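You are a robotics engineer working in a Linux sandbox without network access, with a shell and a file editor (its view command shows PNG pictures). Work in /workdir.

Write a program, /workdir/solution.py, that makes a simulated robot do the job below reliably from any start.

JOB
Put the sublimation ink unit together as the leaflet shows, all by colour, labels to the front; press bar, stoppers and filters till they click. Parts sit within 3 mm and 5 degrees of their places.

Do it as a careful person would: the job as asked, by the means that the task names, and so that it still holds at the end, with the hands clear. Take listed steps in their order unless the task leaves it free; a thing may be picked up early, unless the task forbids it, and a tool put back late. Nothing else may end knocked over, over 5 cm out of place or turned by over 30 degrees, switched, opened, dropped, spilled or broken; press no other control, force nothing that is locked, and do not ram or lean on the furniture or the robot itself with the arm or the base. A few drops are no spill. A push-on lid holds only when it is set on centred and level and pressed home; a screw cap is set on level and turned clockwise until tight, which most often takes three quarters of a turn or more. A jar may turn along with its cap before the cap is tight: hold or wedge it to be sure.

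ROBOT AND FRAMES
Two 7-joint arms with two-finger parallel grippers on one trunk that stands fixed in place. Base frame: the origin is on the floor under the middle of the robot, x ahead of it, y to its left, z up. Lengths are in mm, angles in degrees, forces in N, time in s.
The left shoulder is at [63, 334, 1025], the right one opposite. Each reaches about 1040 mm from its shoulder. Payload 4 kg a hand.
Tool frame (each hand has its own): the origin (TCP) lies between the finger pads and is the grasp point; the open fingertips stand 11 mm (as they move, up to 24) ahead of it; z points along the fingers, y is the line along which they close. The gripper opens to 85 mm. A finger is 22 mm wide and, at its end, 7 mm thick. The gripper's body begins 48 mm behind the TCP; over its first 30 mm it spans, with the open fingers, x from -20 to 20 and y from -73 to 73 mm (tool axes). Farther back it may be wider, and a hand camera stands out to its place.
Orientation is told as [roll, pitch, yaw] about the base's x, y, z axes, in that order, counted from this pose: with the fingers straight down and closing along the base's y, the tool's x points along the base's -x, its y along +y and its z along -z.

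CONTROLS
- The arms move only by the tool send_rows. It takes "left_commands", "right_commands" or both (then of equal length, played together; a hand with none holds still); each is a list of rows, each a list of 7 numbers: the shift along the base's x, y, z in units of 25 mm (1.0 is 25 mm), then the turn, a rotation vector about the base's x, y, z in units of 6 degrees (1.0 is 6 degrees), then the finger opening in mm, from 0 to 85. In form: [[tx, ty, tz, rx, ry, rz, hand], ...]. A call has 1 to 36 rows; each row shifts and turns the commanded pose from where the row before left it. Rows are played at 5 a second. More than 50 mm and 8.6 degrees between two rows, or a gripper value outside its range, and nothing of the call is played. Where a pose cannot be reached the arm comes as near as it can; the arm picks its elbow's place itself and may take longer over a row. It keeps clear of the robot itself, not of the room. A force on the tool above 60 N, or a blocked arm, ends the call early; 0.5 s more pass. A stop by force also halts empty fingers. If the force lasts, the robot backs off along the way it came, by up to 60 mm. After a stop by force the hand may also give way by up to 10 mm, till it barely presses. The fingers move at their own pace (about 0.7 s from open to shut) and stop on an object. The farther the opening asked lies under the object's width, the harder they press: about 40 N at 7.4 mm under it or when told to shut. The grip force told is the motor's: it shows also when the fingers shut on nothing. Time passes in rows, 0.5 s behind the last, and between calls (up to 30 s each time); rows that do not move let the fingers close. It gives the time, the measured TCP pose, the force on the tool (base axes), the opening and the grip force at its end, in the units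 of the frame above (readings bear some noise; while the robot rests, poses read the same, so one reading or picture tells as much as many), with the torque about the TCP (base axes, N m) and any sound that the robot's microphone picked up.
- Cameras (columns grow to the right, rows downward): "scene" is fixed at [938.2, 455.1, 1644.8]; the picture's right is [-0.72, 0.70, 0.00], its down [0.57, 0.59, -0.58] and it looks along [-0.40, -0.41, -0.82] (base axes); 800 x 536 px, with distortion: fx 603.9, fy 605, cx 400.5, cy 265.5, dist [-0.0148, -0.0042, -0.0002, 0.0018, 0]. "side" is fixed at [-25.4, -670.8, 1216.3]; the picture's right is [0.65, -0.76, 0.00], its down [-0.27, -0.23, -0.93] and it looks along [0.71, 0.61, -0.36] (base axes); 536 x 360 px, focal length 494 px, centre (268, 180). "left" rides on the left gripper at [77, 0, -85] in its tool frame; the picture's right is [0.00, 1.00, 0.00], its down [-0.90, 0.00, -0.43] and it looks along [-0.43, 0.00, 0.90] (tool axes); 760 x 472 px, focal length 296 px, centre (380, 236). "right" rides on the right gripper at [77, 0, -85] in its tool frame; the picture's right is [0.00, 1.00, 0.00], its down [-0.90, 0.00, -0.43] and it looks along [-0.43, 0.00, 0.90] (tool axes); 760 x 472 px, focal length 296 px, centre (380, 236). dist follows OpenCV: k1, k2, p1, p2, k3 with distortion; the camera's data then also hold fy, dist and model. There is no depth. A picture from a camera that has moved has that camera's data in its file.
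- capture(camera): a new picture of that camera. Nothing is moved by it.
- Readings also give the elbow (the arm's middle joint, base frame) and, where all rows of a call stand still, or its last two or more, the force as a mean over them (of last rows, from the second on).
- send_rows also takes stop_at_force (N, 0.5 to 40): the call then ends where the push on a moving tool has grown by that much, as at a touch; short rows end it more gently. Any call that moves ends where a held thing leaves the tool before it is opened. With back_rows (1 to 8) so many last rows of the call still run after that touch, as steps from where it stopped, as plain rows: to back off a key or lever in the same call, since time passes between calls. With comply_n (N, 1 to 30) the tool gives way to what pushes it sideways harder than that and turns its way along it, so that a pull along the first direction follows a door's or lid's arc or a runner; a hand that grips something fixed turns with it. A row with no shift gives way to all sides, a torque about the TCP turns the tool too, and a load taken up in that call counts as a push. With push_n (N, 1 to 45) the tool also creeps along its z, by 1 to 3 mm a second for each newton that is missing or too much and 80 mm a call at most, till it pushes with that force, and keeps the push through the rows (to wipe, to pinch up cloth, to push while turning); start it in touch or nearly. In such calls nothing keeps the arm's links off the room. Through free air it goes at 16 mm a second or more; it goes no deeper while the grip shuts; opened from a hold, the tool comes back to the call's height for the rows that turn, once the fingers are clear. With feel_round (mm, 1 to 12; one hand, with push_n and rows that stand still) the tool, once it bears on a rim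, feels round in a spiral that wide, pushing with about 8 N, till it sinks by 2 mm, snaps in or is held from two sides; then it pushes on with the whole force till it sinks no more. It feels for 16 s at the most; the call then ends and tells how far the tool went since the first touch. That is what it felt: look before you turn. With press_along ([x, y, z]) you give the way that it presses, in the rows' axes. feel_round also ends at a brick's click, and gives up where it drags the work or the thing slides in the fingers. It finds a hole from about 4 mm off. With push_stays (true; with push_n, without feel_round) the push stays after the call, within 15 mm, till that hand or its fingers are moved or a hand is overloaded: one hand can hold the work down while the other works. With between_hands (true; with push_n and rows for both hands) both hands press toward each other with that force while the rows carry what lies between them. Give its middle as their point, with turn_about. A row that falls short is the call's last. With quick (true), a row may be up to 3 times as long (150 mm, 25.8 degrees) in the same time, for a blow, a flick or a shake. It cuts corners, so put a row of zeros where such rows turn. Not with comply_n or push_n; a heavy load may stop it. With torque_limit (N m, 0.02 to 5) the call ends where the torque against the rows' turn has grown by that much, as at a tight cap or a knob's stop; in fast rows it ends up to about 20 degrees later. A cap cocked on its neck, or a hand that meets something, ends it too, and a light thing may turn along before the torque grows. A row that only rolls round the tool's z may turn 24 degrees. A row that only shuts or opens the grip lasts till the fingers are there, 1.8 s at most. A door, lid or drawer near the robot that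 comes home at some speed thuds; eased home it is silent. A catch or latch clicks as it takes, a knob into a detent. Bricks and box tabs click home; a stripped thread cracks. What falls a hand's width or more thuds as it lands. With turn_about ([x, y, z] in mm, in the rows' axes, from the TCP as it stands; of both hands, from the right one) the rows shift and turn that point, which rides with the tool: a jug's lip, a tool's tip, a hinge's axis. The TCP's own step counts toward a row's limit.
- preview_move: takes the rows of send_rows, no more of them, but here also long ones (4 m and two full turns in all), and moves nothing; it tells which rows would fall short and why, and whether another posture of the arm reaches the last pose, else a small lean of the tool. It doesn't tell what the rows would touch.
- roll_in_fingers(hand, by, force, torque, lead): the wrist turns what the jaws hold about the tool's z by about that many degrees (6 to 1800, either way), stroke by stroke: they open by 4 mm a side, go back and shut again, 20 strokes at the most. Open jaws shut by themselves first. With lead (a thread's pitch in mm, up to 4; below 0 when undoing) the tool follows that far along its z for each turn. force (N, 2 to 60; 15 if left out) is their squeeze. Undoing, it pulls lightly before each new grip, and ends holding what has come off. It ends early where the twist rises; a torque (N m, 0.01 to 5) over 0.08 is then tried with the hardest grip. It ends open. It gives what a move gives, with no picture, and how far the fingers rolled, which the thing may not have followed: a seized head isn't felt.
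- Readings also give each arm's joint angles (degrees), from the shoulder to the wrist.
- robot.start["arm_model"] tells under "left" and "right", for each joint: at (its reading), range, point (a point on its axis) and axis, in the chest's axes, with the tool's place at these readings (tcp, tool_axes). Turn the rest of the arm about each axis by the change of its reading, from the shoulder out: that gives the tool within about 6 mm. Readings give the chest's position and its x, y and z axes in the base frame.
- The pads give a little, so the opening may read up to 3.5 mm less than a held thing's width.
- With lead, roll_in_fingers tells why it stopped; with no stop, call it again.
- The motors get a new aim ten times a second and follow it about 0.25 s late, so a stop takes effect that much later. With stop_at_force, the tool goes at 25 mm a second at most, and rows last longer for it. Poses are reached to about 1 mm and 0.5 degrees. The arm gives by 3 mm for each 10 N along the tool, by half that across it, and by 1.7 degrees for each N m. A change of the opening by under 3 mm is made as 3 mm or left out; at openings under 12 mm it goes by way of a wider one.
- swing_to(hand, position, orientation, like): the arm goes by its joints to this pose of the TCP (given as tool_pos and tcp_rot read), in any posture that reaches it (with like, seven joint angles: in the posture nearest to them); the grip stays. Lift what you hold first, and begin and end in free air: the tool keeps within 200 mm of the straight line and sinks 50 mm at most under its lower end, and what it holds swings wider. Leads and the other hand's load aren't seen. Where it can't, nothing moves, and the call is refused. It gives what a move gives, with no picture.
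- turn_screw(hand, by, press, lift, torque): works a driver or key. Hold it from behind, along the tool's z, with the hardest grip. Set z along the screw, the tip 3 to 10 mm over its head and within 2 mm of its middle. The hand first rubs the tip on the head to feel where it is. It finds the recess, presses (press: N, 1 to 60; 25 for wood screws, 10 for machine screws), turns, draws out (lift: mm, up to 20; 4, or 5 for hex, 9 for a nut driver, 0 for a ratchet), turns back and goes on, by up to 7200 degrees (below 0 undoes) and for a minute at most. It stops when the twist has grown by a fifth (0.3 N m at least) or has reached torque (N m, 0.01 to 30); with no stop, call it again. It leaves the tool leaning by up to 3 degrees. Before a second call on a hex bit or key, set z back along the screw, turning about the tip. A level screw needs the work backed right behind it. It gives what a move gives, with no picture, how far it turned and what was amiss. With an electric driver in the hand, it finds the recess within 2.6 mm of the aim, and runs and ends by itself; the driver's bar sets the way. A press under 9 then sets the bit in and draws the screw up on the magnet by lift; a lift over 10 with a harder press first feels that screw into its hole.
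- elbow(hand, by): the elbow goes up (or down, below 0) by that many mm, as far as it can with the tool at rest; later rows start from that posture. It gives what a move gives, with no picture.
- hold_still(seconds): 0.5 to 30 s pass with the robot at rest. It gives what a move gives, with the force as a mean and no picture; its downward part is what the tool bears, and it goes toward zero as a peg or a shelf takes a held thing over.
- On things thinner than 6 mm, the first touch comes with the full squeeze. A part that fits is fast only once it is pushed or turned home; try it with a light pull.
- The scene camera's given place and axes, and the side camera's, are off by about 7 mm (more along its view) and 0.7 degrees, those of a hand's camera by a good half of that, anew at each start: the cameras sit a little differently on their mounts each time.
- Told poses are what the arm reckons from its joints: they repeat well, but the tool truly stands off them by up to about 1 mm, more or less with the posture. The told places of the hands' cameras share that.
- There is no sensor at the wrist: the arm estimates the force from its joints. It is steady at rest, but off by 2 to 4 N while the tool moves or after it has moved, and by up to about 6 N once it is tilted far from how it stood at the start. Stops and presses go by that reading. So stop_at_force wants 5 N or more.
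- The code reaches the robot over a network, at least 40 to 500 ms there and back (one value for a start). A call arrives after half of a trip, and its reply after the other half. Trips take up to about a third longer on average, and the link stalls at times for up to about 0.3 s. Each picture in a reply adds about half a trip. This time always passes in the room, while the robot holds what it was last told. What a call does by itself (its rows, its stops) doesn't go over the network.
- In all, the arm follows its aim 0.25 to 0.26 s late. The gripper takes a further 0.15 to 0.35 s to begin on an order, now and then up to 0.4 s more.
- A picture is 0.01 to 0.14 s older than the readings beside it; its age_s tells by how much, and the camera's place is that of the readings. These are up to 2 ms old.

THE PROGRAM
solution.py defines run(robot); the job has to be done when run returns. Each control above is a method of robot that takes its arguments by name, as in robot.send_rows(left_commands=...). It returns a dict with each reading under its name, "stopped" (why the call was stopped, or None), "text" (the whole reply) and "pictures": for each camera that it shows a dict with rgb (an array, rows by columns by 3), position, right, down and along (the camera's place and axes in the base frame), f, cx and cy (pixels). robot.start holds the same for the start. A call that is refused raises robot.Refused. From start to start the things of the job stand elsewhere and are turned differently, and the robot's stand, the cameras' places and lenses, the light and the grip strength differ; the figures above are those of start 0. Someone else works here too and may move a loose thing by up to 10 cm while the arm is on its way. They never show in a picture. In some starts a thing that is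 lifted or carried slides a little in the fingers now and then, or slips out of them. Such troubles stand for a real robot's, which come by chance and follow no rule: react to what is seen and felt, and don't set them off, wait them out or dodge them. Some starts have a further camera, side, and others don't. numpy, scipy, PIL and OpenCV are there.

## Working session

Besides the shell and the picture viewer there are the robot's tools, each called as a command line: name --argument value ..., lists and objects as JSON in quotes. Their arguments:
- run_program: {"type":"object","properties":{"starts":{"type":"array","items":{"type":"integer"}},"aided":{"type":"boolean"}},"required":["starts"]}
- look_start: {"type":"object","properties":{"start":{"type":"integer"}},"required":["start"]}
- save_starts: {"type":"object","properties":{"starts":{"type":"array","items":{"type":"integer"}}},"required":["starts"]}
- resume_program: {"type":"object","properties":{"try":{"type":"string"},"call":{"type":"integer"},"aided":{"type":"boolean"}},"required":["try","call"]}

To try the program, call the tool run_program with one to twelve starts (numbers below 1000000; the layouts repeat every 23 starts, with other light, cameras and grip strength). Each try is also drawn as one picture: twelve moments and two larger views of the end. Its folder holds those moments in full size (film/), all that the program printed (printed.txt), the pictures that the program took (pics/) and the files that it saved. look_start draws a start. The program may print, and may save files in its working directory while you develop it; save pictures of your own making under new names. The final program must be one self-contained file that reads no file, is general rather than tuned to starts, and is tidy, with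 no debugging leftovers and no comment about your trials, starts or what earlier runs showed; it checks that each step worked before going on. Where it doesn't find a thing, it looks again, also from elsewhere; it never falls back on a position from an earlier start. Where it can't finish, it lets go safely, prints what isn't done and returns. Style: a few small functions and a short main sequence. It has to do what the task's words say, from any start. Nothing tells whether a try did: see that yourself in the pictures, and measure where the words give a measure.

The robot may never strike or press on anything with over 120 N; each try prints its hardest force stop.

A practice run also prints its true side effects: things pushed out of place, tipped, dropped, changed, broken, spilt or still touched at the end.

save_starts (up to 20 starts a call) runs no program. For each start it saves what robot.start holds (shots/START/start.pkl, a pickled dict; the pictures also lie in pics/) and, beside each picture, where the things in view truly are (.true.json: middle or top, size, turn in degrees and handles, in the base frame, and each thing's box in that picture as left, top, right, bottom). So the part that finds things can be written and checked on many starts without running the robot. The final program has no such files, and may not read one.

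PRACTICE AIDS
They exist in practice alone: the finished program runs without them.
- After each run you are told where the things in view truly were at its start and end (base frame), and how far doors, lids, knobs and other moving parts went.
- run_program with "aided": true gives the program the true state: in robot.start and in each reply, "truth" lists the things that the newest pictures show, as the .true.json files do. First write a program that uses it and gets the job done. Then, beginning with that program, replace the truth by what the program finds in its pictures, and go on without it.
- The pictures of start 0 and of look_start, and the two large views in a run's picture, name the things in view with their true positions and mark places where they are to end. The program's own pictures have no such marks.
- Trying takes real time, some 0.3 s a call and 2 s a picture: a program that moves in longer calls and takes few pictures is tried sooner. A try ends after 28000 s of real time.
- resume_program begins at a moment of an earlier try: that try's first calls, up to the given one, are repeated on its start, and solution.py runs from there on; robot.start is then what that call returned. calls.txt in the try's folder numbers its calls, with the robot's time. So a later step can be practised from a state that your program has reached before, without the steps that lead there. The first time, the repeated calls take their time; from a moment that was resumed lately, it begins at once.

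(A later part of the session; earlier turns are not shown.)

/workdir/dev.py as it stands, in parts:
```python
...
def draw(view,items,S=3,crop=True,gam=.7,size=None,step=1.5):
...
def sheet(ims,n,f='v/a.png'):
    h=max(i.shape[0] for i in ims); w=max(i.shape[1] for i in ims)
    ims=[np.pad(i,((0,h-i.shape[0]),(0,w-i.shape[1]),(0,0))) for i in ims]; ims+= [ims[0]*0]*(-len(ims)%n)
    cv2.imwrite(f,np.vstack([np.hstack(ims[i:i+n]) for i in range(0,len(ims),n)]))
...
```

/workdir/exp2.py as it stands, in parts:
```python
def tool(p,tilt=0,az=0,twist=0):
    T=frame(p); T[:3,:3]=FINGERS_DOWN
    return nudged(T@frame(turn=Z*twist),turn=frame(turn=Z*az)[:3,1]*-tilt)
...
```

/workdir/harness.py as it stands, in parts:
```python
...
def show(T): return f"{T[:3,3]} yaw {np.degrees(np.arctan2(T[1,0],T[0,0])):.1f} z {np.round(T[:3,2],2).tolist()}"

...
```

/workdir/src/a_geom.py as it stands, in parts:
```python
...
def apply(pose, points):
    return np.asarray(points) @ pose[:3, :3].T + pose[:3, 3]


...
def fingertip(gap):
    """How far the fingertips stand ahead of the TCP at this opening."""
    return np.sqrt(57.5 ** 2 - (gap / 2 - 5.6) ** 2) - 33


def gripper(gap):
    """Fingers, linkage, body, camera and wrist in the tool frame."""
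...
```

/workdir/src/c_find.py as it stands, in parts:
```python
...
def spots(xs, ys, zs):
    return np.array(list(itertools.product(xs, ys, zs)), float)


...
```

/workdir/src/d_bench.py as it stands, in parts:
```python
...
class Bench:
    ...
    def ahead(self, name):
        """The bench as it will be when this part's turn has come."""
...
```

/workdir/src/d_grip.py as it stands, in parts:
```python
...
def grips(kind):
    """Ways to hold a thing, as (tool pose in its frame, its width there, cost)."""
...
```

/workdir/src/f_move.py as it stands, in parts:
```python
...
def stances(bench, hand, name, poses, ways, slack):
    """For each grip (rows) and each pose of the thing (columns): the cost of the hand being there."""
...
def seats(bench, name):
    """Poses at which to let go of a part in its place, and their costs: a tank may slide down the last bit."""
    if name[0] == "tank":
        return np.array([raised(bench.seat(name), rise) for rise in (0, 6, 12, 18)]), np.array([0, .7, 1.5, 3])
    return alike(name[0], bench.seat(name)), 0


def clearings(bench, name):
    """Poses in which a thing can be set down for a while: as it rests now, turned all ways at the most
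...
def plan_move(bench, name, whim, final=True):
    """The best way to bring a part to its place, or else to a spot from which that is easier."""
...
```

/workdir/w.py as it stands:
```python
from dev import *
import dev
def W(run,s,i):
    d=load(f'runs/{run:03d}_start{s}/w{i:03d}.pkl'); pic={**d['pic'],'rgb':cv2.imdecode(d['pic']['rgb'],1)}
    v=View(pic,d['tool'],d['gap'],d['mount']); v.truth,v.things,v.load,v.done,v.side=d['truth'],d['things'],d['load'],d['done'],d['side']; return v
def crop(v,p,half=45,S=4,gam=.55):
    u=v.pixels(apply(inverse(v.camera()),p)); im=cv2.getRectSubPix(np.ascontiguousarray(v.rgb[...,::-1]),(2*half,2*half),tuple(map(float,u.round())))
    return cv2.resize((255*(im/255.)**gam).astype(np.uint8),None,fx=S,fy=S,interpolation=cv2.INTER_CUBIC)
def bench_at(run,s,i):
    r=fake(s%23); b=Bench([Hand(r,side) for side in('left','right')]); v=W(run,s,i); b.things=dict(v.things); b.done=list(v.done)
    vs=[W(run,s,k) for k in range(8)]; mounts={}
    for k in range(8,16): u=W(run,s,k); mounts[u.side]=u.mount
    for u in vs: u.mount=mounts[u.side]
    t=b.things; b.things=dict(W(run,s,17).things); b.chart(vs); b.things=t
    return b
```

```bash
cd /workdir; export OMP_NUM_THREADS=1 OPENBLAS_NUM_THREADS=1; cat > k5.py <<'E'
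from w import *
for s,i,name in ((47,89,('filter','yellow')),(49,56,('stopper','magenta'))):
    b=bench_at(17,s,i); ways=grips(name[0]); later=b.ahead(name); targets,extra=seats(later,name)
    rests=clearings(b,name); print(name,show(b.things[name]))
    pl=np.min([stances(later,h,name,targets,ways,1).min(1) for h in b.hands],0)
    ho=np.min([stances(b,h,name,np.concatenate([r for r in rests if r[0][2,2]>.9]),ways,12).min(1) for h in b.hands],0)
    ly=np.min([stances(b,h,name,np.concatenate([r for r in rests if r[0][2,2]<.9]),ways,12).min(1) for h in b.hands],0)
    for k,(g,w,c) in enumerate(ways):
        if k%2==0 and np.isfinite(min(ly[k:k+2])) and g[2,2]<-.1:
            tip=apply(g,spots([-11,11],[0],[fingertip(w)])); print('lean %.0f bottom %.1f depth %.1f cost %.1f | lying %.1f hole %.1f place %.1f'%(np.degrees(np.arccos(-g[2,2])),tip[:,2].min(),abs(tip[:,1]).max(),c,min(ly[k:k+2]),min(ho[k:k+2]),min(pl[k:k+2])))
    print(plan_move(b,name,0).cost)
E
python k5.py
```

```text
('filter', 'yellow') [524.7 -30.6 768.5] yaw 108.0 z [-0.31, 0.95, 0.0]
lean 35 bottom 2.0 depth 10.8 cost 1.4 | lying 0.4 hole inf place inf
lean 35 bottom 7.0 depth 10.8 cost 2.6 | lying 0.4 hole inf place inf
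lean 50 bottom 2.0 depth 7.2 cost 1.5 | lying 0.4 hole inf place inf
lean 65 bottom 2.0 depth 7.2 cost 1.4 | lying 0.4 hole inf place inf
lean 65 bottom 7.0 depth 7.2 cost 2.0 | lying 0.4 hole inf place inf
lean 80 bottom 2.0 depth 7.2 cost 1.3 | lying 0.4 hole inf place inf
lean 80 bottom 7.0 depth 7.2 cost 1.3 | lying 0.4 hole inf place inf
lean 80 bottom 9.5 depth 7.2 cost 1.4 | lying 0.4 hole inf place inf
lean 80 bottom 12.5 depth 7.2 cost 1.9 | lying 0.4 hole inf place inf
44.93333333333334
('stopper', 'magenta') [647.  231.7 767. ] yaw -104.1 z [-0.24, -0.97, 0.0]
lean 35 bottom 0.0 depth 12.2 cost 1.5 | lying 0.4 hole inf place inf
lean 35 bottom 4.0 depth 12.2 cost 2.1 | lying 0.4 hole inf place inf
lean 50 bottom 0.0 depth 8.3 cost 1.7 | lying 0.4 hole inf place inf
lean 65 bottom -0.0 depth 5.8 cost 1.4 | lying 0.4 hole inf place inf
lean 65 bottom 4.0 depth 5.8 cost 2.4 | lying 0.4 hole inf place inf
lean 80 bottom 0.0 depth 5.8 cost 0.9 | lying 0.4 hole inf place inf
lean 80 bottom 4.0 depth 5.8 cost 0.9 | lying 0.4 hole inf place inf
lean 80 bottom 9.0 depth 5.8 cost 1.4 | lying 0.4 hole inf place 67.5
lean 80 bottom 12.5 depth 5.8 cost 2.2 | lying 0.4 hole inf place 67.5
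44.52307692307693
```

```bash
cd /workdir; grep -E "^w(79|83) " runs/017_start47/moves.txt | cut -c1-150 | head -16; grep -c . runs/017_start4*/moves.txt; ls runs/017_start47/pics | wc -l; du -sh runs
```

```text
w79 r t 807.8 p [752.  -82.3 819.4] aim-p [-0.1  0.7 -0.1] F [-1.   0.4 -2.7] gap 42.4 ff 0.1 q [18, 60, -1, 52, -2, 53, 9] 
w79 r t 809.6 p [752. -82. 793.] aim-p [-0.1  0.4 -3.7] F [-2.4  1.   4. ] gap 42.4 ff 1.0 q [18, 62, -1, 54, -2, 50, 10] 
w79 r t 810.4 p [752.  -82.  792.9] aim-p [-0.1  0.4 -3.6] F [-2.3  0.9  3.9] gap 42.4 ff 1.3 q [18, 62, -1, 54, -2, 50, 10] 
w79 r t 811.1 p [751.9 -82.3 792.7] aim-p [0.1 0.3 0.2] F [-1.   2.7 -0.4] gap 42.4 ff 0.8 q [18, 62, -1, 54, -2, 50, 10] 
w79 r t 812.5 p [752.6 -84.  792.5] aim-p [-0.6  2.   0.4] F [-0.1 -0.5 -0.6] gap 48.0 ff 0.1 q [18, 62, -1, 54, -2, 50, 10] 
w79 r t 814.5 p [751.6 -82.4 942.7] aim-p [0.4 0.4 0.2] F [ 1.2 -2.  -2.5] gap 48.4 ff 0.0 q [18, 54, -1, 41, -2, 69, 9] 
w79 r t 816.0 p [751.7 -82.3 942.8] aim-p [0.3 0.3 0.1] F [ 1.3 -2.1 -2.1] gap 85.2 ff 0.1 q [18, 54, -1, 41, -2, 69, 9] 
w79 r t 818.5 p [ 727.8 -122.   931. ] aim-p [0.  0.2 0.1] F [ 3.3 -2.  -0.8] gap 85.2 ff 0.1 q [22, 44, 1, 68, 10, 47, -26] 
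w79 r t 819.9 p [ 728.3 -122.9  841.5] aim-p [-0.1 -0.3 -0.4] F [ 2.7  0.1 -1. ] gap 85.2 ff 0.1 q [22, 49, 3, 74, 10, 35, -28] 
w83 r t 842.8 p [752.1 -81.9 819.1] aim-p [-0.1  0.4  0.3] F [ 1.6 -1.7 -1.9] gap 42.0 ff 0.0 q [18, 60, 0, 52, -3, 54, 10] 
w83 r t 844.5 p [752.1 -81.6 792.6] aim-p [-0.1  0.1 -3.2] F [ 0.8 -0.4  2.5] gap 42.0 ff 0.6 q [18, 62, -1, 53, -3, 50, 11] 
w83 r t 845.3 p [752.1 -81.6 792.6] aim-p [-0.1  0.1 -3.2] F [ 1.  -0.4  2.7] gap 42.0 ff 0.2 q [18, 62, -1, 53, -3, 50, 11] 
w83 r t 847.4 p [750.5 -77.5 792.9] aim-p [ 1.5 -4.  -3.5] F [-0.7  1.9  5.1] gap 30.0 ff 39.1 q [19, 62, 0, 53, -3, 51, 10] 
w83 r t 848.6 p [751.5 -82.  839.2] aim-p [0.5 0.5 0.2] F [ 0.  -0.8 -2.6] gap 30.0 ff 37.9 q [19, 59, 0, 50, -2, 56, 10] 
w83 r t 850.2 p [751.8 -81.8 949.5] aim-p [ 0.2  0.3 -0.1] F [-0.2 -1.5 -2.5] gap 30.0 ff 38.2 q [19, 54, 0, 40, -2, 71, 9] 
w83 r t 853.7 p [660.2  20.1 921.2] aim-p [ 0.3  0.3 -0.2] F [ 2.7  0.6 -2.4] gap 30.0 ff 38.3 q [40, 53, 0, 50, 23, 70, -45] 
runs/017_start46/moves.txt:426
runs/017_start47/moves.txt:1070
runs/017_start49/moves.txt:815
324
1.9G	runs
```

```bash
cd /workdir; export OMP_NUM_THREADS=1 OPENBLAS_NUM_THREADS=1; cat > k4.py <<'E'
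from w import *
v=W(17,47,78); n=('filter','magenta'); tool=v.tool.copy(); tool[:3,3]=[752,-82,793]
a=draw(v,[(SHAPES['filter'],v.things[n]),(gripper(42)[[3,4,15,16]],tool)],3,size=(700,600))
v=W(17,47,80); b=draw(v,[(SHAPES['filter'],v.things[n]),(gripper(42)[[3,15]],tool)],3,size=(700,600))
sheet([a,b],2)
E
python k4.py
```

```text
(no output)
```

View /workdir/v/a.png

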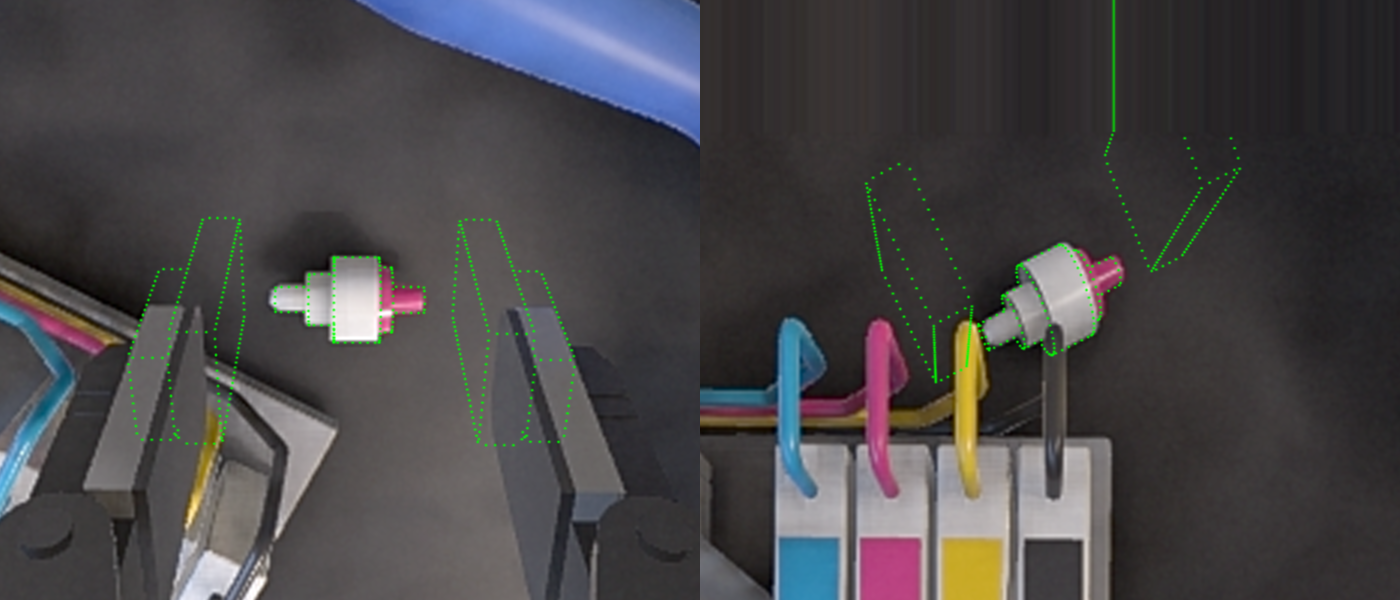

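```bash
cd /workdir; export OMP_NUM_THREADS=1 OPENBLAS_NUM_THREADS=1; cat > k4.py <<'E'
from w import *
TUBES=np.array([box(-68,155,30,42,0,13),box(110,156,10,43,0,52)])
ims=[]
for s,i in ((47,76),(47,80),(49,13),(49,53)):
    v=W(17,s,i); ims.append(draw(v,[(TUBES,v.things[HOLDER])],2,size=(800,500),step=3))
sheet(ims,2)
E
python k4.py
```

```text
(no output)
```

View /workdir/v/a.png

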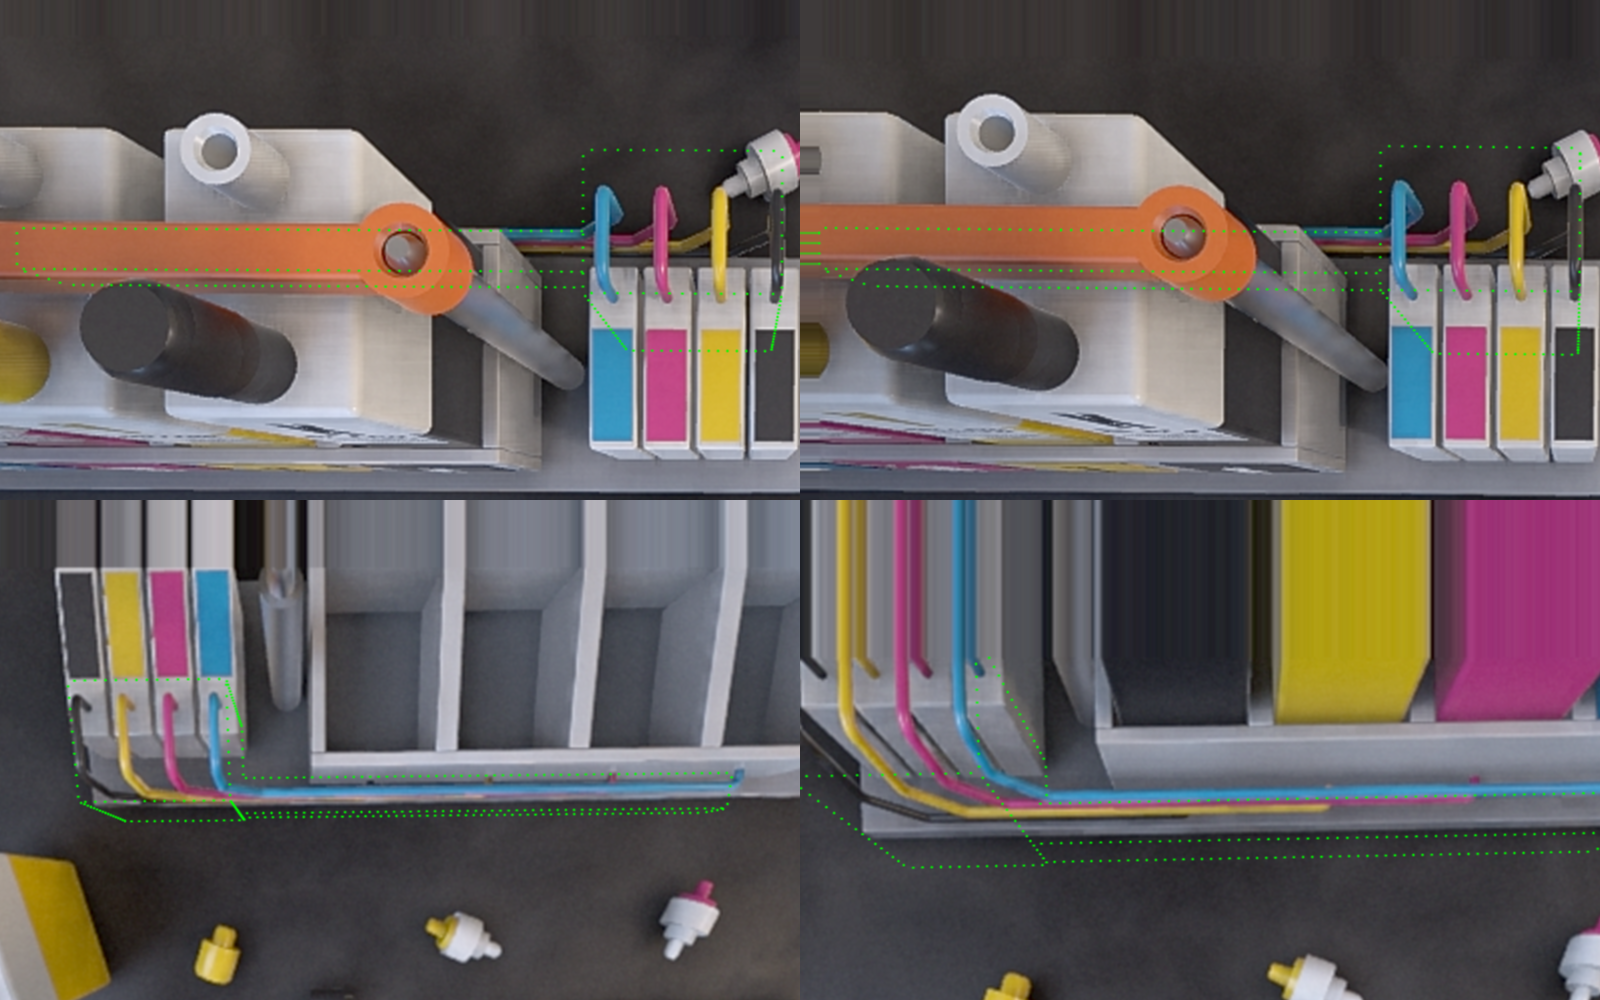

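```bash
cd /workdir; df -h . | tail -1; wc -l src/*.py harness.py; cat src/a_geom.py src/d_bench.py src/d_grip.py
```

```text
/dev/vda        252G  3.5G   78G   5% /
  197 src/a_geom.py
  198 src/b_fit.py
  151 src/c_find.py
   93 src/d_bench.py
   77 src/d_grip.py
  136 src/e_hand.py
  214 src/f_move.py
  339 src/g_job.py
   44 harness.py
 1449 total
"""Assemble the sublimation ink unit: tanks, retaining bar, fill stoppers, air filters.

Poses are 4 x 4 matrices (mm). Every thing is a set of boxes and upright cylinders in its own
frame; these shapes serve to find it, to measure its pose and to keep the hands clear of it.
"""
import collections
import contextlib
import copy
import functools
import itertools
import warnings

import cv2
import numpy as np
from scipy import ndimage
from scipy.spatial.transform import Rotation

warnings.filterwarnings("ignore", "Gimbal lock")
X, Y, Z = np.eye(3)
RANDOM = np.random.default_rng(0)


# ---------------------------------------------------------------- poses

def frame(point=(0, 0, 0), turn=(0, 0, 0)):
    """Pose from a point and a rotation vector in degrees."""
    pose = np.eye(4)
    pose[:3, :3] = cv2.Rodrigues(np.radians(np.asarray(turn, float)))[0]
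    pose[:3, 3] = point
    return pose


def inverse(pose):
    return np.linalg.inv(pose)


def apply(pose, points):
    return np.asarray(points) @ pose[:3, :3].T + pose[:3, 3]


def placed(poses, points):
    """The points (first three columns) at each of the poses."""
    return (poses[:, :3, :3] @ points[:, :3].T + poses[:, :3, 3:]).transpose(0, 2, 1)


def nudged(pose, shift=(0, 0, 0), turn=(0, 0, 0)):
    """The pose shifted, and turned about its own origin, along the outer axes."""
    result = frame(turn=turn) @ pose
    result[:3, 3] = pose[:3, 3] + shift
    return result


def raised(poses, height):
    return frame(Z * height) @ poses


def turn_between(start, end):
    return Rotation.from_matrix(end[:3, :3] @ start[:3, :3].T).as_rotvec(degrees=True)


def distance(one, other):
    return np.linalg.norm(one[:3, 3] - other[:3, 3])


# ---------------------------------------------------------------- shapes

def box(x0, x1, y0, y1, z0, z1):
    low, high = np.array([x0, y0, z0]), np.array([x1, y1, z1])
    return [0, *(low + high) / 2, *abs(high - low) / 2]


def rod(diameter, z0, z1, x=0, y=0):
    return [1, x, y, (z0 + z1) / 2, diameter / 2, diameter / 2, (z1 - z0) / 2]


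TABLE = 760
COLOURS = ("cyan", "magenta", "yellow", "black")
POCKET_X = dict(zip(COLOURS, (-63, -21, 21, 63)))
BORE_Y = {"stopper": -21, "filter": 21}
FLOOR, RIM, TANK_TOP, PORT_TOP, PORT_Y, POST_X, POST_TOP, STEM = 7, 39, 80, 88, 16, 93, 87, 7

SHAPES = {name: np.array(parts, float) for name, parts in {
    "holder": [box(-85, 85, y * 25.7, y * 29.8, 4, RIM) for y in (-1, 1)]
    + [box(x - 3.3, x + 3.3, -25.7, 25.7, 4, RIM) for x in (-42, 0, 42)]
    + [box(x * 80.7, x * 85, -25.7, 25.7, 4, RIM) for x in (-1, 1)]
    + [rod(10, 4, POST_TOP, x) for x in (-POST_X, POST_X)]
    + [rod(5, POST_TOP, 96, x) for x in (-POST_X, POST_X)]
    + [box(-102.5, 167, -36.5, 36.5, 0, 4), box(107.5, 160, -26, 19.5, 4, 40.5)],
    "tank": [box(-16.8, 16.8, -24.8, 24.8, 0, 55.5), box(-17, 17, -25, 25, 55.5, TANK_TOP),
             rod(13, TANK_TOP, PORT_TOP, 0, -PORT_Y), rod(11, TANK_TOP, PORT_TOP, 0, PORT_Y),
             rod(8, PORT_TOP + .15, PORT_TOP + .2, 0, -PORT_Y), rod(5.2, PORT_TOP + .15, PORT_TOP + .2, 0, PORT_Y)],
    "bar": [box(-87, 87, -4.5, 4.5, 0, 8), box(-11, 11, -3, 3, 8, 38)]
    + [rod(15.3, 0, 8, x) for x in (-POST_X, POST_X)] + [rod(6.2, 8.15, 8.2, x) for x in (-POST_X, POST_X)],
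    "stopper": [rod(7.6, .5, STEM), rod(14, STEM, 19.8)],
    "filter": [rod(5, .3, STEM), rod(10.2, STEM, 12), rod(17, 12, 21), rod(13, 21, 23.5), rod(5.2, 23.5, 30)],
    "block": [box(-80, 80, -36, 36, 0, 12)]
    + [rod(bore, 12.15, 12.2, x, y) for x in POCKET_X.values() for y, bore in zip(BORE_Y.values(), (8.4, 5.8))],
}.items()}
FITTINGS = np.array([box(58, 102, -24, 24, -118, -76), box(30, 85, -20, 20, -145, -115),
                     box(35, 78, -46, 46, -186, -150), box(-54, -26, -22, 22, -134, -86)])
PLUGS = ("stopper", "filter")
HOLDER, BLOCK, BAR = ("holder", None), ("block", None), ("bar", None)
TANKS = [("tank", colour) for colour in COLOURS]
ORDER = [*TANKS, BAR, *itertools.product(PLUGS, ("magenta", "yellow", "cyan", "black"))]

# Faces to pinch: closing axis, width, from and to what height the face runs, and trial places for
# the pad (height of its lowest corner, how far its leading corner passes the thing's axis).
GRIP_FACES = {
    "tank": [(Y, 50, 40, 80, (54, 64), (11,)), (X, 34, 40, 80, (54, 64), (0, 11))],
    "bar": [(X, 22, 9, 38, (11, 19), (3.5, 7, 11)), (Y, 6, 9, 38, (11, 19), (11,))],
    "stopper": [(X, 14, STEM, 20, (0, 4, 9, 12.5), (5.8, 9, 13, 17))],
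    "filter": [(X, 17, 12, 21, (2, 7, 9.5, 12.5), (7.2, 11, 15, 19))],
}


def height_of(shape):
    return (shape[:, 3] + shape[:, 6]).max()


def middle(shape, pose):
    return apply(pose, Z * height_of(shape) / 2)


def fingertip(gap):
    """How far the fingertips stand ahead of the TCP at this opening."""
    return np.sqrt(57.5 ** 2 - (gap / 2 - 5.6) ** 2) - 33


def gripper(gap):
    """Fingers, linkage, body, camera and wrist in the tool frame."""
    tip, half = fingertip(gap), gap / 2
    parts = [box(-20, 20, -30, 30, -78, -48), rod(80, -150, -78), rod(88, -350, -142)]
    for side in (-1, 1):
        parts += [box(-11, 11, side * half, side * (half + 7), tip - 37.5, tip),
                  box(-8, 8, side * (half + 7), side * (half + 13), tip - 40, tip - 14)]
        for share in np.linspace(0, 1, 5):
            y, z = (half + 7.5) * (1 - share) + 13 * share, (tip - 44) * (1 - share) - 77 * share
            parts.append(box(-19.5, 19.5, side * (y - 6.5), side * (y + 6.5), z - 6, z + 6))
            y, z = (half + 25) * (1 - share) + (50 + gap / 7) * share, (tip - 50) * (1 - share) - (62 + gap / 4) * share
            parts.append(box(-14, 14, side * (y - 14), side * (y + 7), z - 7, z + 7))
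    return np.array(parts, float)


def outside(shape, points):
    """Distance of each point (rows) from each solid (columns); below zero inside."""
    x, y, z = abs(points.T[:, :, None] - shape.T[1:4, None])
    round_ = shape[:, 0] == 1
    x[:, round_], y[:, round_] = np.hypot(x[:, round_], y[:, round_]), -1e3
    excess = np.array([x, y, z]) - shape.T[4:, None]
    return np.sqrt((np.maximum(excess, 0) ** 2).sum(0)) + np.minimum(excess.max(0), 0)


def hidden(shape, points, eye, grow=0.0):
    """Which points the shape hides from the eye."""
    start, ray = (eye - shape[:, 1:4])[None], (points - eye)[:, None] + 1e-9
    half = np.maximum(shape[:, 4:] + grow, 1e-6)
    near, far = (-half * np.sign(ray) - start) / ray, (half * np.sign(ray) - start) / ray
    a, b = (ray[..., :2] ** 2).sum(2), (ray[..., :2] * start[..., :2]).sum(2)
    root = b * b - a * ((start[..., :2] ** 2).sum(2) - half[:, 0] ** 2)
    round_, width = shape[:, 0] == 1, np.sqrt(np.maximum(root, 0))
    near, far = near.max(2), far.min(2)
    near = np.where(round_, np.maximum(near, (-b - width) / a), near)
    far = np.where(round_, np.minimum(far, (-b + width) / a), far)
    return ((near < far) & (near < 1) & (far > 0)).any(1)


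def outline(shape, eye, step):
    """Points on the edges and contours that the eye sees, with their directions."""
    points, tangents, owners = [], [], []
    for index, (round_, *rest) in enumerate(shape):
        centre, half, lines = np.array(rest[:3]), np.array(rest[3:]), []
        if round_:
            angles = np.linspace(0, 2 * np.pi, max(12, int(7 * half[0] / step)), endpoint=False)
            ring = np.c_[np.cos(angles), np.sin(angles), 0 * angles]
            for end in ((-1, 1) if half[2] > .1 else (1,)):
                points.append(centre + ring * half[0] + Z * end * half[2])
                tangents.append(np.cross(Z, ring))
            away = eye - centre
            spread = np.arccos(min(1, half[0] / max(np.hypot(*away[:2]), 1e-6)))
            for angle in np.arctan2(away[1], away[0]) + np.array([-spread, spread]):
                lines.append((half[0] * np.array([np.cos(angle), np.sin(angle), 0]), 2))
        else:
            for axis, one, other in itertools.product(range(3), (-1, 1), (-1, 1)):
                lines.append((np.roll([0, one, other], axis) * half, axis))
        for offset, axis in lines:
            count = int(2 * half[axis] / step)
            along = np.tile(np.eye(3)[axis], (count, 1))
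            points.append(centre + offset + along * (np.arange(count)[:, None] - (count - 1) / 2) * step)
            tangents.append(along)
        owners += [index] * (sum(map(len, points)) - len(owners))
    points, tangents = np.vstack(points), np.vstack(tangents)
    gaps = outside(shape, points)
    gaps[np.arange(len(points)), owners] = 1
    keep = (gaps.min(1) > .1) & ~hidden(shape, points, eye, -.05)
    return points[keep], tangents[keep]


# ---------------------------------------------------------------- what stands on the table

LOW, TALL, WIDE = 60, 275, 144  # heights allowed for unknown things, and the width from which one counts as tall


class Bench:
    def __init__(self, hands):
        self.hands, self.things, self.leads, self.done, self.unclicked = hands, {}, {}, [], []
        self.wall, self.front, self.clutter = 480, 450, []

    def solids(self, *without):
        return [(SHAPES[name[0]], pose) for name, pose in self.things.items() if name not in without]

    def others(self, *names):
        """What else stands on the table."""
        return self.solids(*names, *[hand.name() for hand in self.hands])

    def loads(self):
        return [(SHAPES[hand.name()[0]], hand.pose @ hand.load[1]) for hand in self.hands if hand.load]

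    def place(self, name, pose):
        """Note where a thing is; parts that are mounted go along with the holder."""
        if name == HOLDER:
            for part in self.done:
                self.things[part] = pose @ inverse(self.things[HOLDER]) @ self.things[part]
        self.things[name] = pose

    def seat(self, name):
        """Where a part belongs."""
        kind, colour = name
        if kind == "bar":
            return self.things[HOLDER] @ frame(Z * POST_TOP)
        if kind == "tank":
            return self.things[HOLDER] @ frame([POCKET_X[colour], 0, FLOOR])
        return self.things["tank", colour] @ frame([0, PORT_Y if kind == "filter" else -PORT_Y, PORT_TOP - STEM])

    def ahead(self, name):
        """The bench as it will be when this part's turn has come."""
        later = copy.copy(self)
        later.things = dict(self.things)
        for part in ORDER[:ORDER.index(name)]:
            if part not in self.done:
                later.things[part] = later.seat(part)
        return later

    def from_things(self, *without):
        """For each cell of the grid, its distance from the known things."""
        free = np.ones(GRID.shape[:2], np.uint8)
        for shape, pose in self.solids(*without):
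            cells = (apply(pose, corners(shape).reshape(-1, 3))[:, :2] - GRID[0, 0]) / CELL
            cv2.fillConvexPoly(free, cv2.convexHull(cells[:, ::-1].astype(np.int32)), 0)
        return ndimage.distance_transform_edt(free) * CELL

    def chart(self, views):
        """Find the ends of the dark table top, and whatever else covers it in all views."""
        masks, xs, ys = [unhidden(view, []) for view in views], GRID[:, 0, 0], GRID[0, :, 1]
        edges = ndimage.uniform_filter(agreed(views, masks, GRID, TABLE).real, 3)
        self.wall = ys[(edges[xs > 560].mean(0) * (ys > 200)).argmax()]
        self.front = xs[(edges[:, ys < self.wall].mean(1) * (xs > 420)).argmin()]
        brights = [cv2.morphologyEx(view.smooth.max(2), cv2.MORPH_CLOSE, np.ones((13, 13))) for view in views]
        darkest = np.min([np.where(view.flattened(mask, GRID, TABLE) > 0, view.flattened(bright, GRID, TABLE), 255)
                          for view, mask, bright in zip(views, masks, brights)], 0)
        top = (GRID[..., 0] > self.front + 8) & (GRID[..., 1] < self.wall - 8)
        covered = top & (darkest > 1.5 * np.median(darkest[top]) + 12) & (self.from_things() > 20)
        depth = ndimage.distance_transform_edt(ndimage.binary_fill_holes(covered)) * CELL
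        self.clutter = []
        for height, half in ((LOW, 14), (TALL, WIDE / 2)):
            if depth.max() > half:
                region = (ndimage.distance_transform_edt(depth <= half) * CELL < half * 1.5) & (depth > 0)
                spread = ndimage.distance_transform_edt(~region) - ndimage.distance_transform_edt(region)
                self.clutter.append((TABLE + height, spread * CELL))

    def from_clutter(self, points):
        cells = np.clip(np.round((points[..., :2] - GRID[0, 0]) / CELL).astype(int), 0, np.array(GRID.shape[:2]) - 1)
        gaps = np.full(points.shape[:-1], 99.)
        for top, spread in self.clutter:
            gaps = np.minimum(gaps, np.maximum(spread[cells[..., 0], cells[..., 1]], points[..., 2] - top))
        return gaps

    def from_wall(self, points):
        """The table's left end is taken for a wall, with a window sill that juts out of it."""
        inward = self.wall - points[..., 1]
        sill = np.hypot(np.maximum(inward - 58, 0), np.maximum(abs(points[..., 2] - 995) - 30, 0))
        return np.minimum(inward, sill)

    def room(self, tools, spheres, name=None):
        """For each tool pose, how far the balls stay from the wall and the known things but the
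        named one, and how far from the clutter."""
        centres = placed(tools, spheres)
        wall, clutter = ((gaps(centres) - spheres[:, 3]).min(1) for gaps in (self.from_wall, self.from_clutter))
        return np.minimum(clearance(tools, spheres, self.solids(name)), wall), clutter


# ---------------------------------------------------------------- clearance and grips

def balls(shape):
    """Balls (x, y, z, radius) that fill a shape, with the corners of its slabs as points."""
    found = []
    for round_, *rest in shape:
        centre, half = np.array(rest[:3]), np.array(rest[3:])
        radius = max(half.min(), 2)
        spans = np.maximum(half - radius, 0) * ([0, 0, 1] if round_ else 1)
        lines = [np.linspace(-span, span, int(span / radius * 1.3 + .6) + 1) * (span > radius / 3.25) for span in spans]
        found += [[*centre + offset, half[0] if round_ and half[0] < 10 else radius] for offset in itertools.product(*lines)]
        if not round_ and half.max() > 15 and half[0] != 19.5:
            found += [[*centre + half * signs, 0] for signs in itertools.product((-1, 1), repeat=3)]
    return np.array(found)


@functools.cache
def hand_balls(opening):
    return balls(np.vstack([gripper(opening), FITTINGS]))


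def load_balls(kind, hold, width):
    """Balls that fill the hand and what it holds."""
    spheres = balls(SHAPES[kind])
    return np.vstack([hand_balls(width), np.c_[apply(hold, spheres[:, :3]), spheres[:, 3]]])


def clearance(poses, spheres, obstacles, most=20.0):
    """For each pose, how far the balls stay from the obstacles, a list of (shape, pose)."""
    centres, radii = placed(poses, spheres).reshape(-1, 3), np.tile(spheres[:, 3], len(poses))
    bottoms, gaps = centres[:, 2] - radii, np.full(len(poses), most)
    for shape, pose in obstacles:
        points = apply(pose, corners(shape).reshape(-1, 3))
        near = np.flatnonzero(bottoms < points[:, 2].max() + most)
        for axis, low, high in zip((0, 1), points.min(0), points.max(0)):
            near = near[abs(centres[near, axis] - (low + high) / 2) - radii[near] < (high - low) / 2 + most]
        near = near[gaps[near // len(spheres)] > -5]
        for part in np.array_split(near, len(near) // 20000 + 1):
            np.minimum.at(gaps, part // len(spheres), outside(shape, apply(inverse(pose), centres[part])).min(1) - radii[part])
    return gaps


def lowest(poses, spheres):
    return (poses[:, 2, :3] @ spheres[:, :3].T + poses[:, 2, 3:] - spheres[:, 3]).min(1)


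def pinch(tip, ahead, closing, width):
    """Tool pose with the fingertips at tip, pointing ahead and closing along that axis."""
    tool = np.eye(4)
    tool[:3] = np.c_[np.cross(closing, ahead), closing, ahead, tip - ahead * fingertip(width)]
    return tool


@functools.cache
def grips(kind):
    """Ways to hold a thing, as (tool pose in its frame, its width there, cost)."""
    found = []
    for (closing, width, low, high, bottoms, depths), lean, way in itertools.product(
            GRIP_FACES[kind], (0, 20, 35, 50, 65, 80, 90), (1,) if kind in PLUGS else (1, -1)):
        across = np.cross(closing, Z) * way
        sine, cosine = np.sin(np.radians(lean)), np.cos(np.radians(lean))
        for bottom, depth in itertools.product(bottoms, depths):
            tip, ahead = Z * (bottom + 11 * sine) + across * (depth - 11 * cosine), across * sine - Z * cosine
            axis = apply(inverse(pinch(tip, ahead, closing, width)), np.outer(np.arange(low + .25, high, .5), Z))
            held = np.clip(np.minimum(11 - abs(axis[:, 0]), fingertip(width) - axis[:, 2]) / 3, 0, 1).sum() / 2
            lying = kind in PLUGS and depth == depths[0] and lean > 20
            if held > 4 and (lean or way > 0) and not (kind == "tank" and lean > 50) and (lying or bottom > 5):
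                cost = 12 / min(held, 18) + lean / 60 * (kind == "tank")
                found.append((tip, ahead, closing, width, cost))
                if lying and bottom < 5:
                    found.append((tip * [1, 1, -1] + Z * (low + high), ahead * [1, 1, -1], closing, width, cost))
    if kind in PLUGS:  # by its two ends, where a lying plug cannot be had by its sides
        length, radius = round(SHAPES[kind][-1, [3, 6]].sum()), GRIP_FACES[kind][0][1] / 2
        found += [([radius * depth, aside, length / 2], X, Z, length, 5) for depth, aside in ((.75, 0), (.5, -6.5), (.5, 6.5))]
    return [(pinch(tip, ahead, closing * side, width), width, cost) for tip, ahead, closing, width, cost in found for side in (-1, 1)]
```

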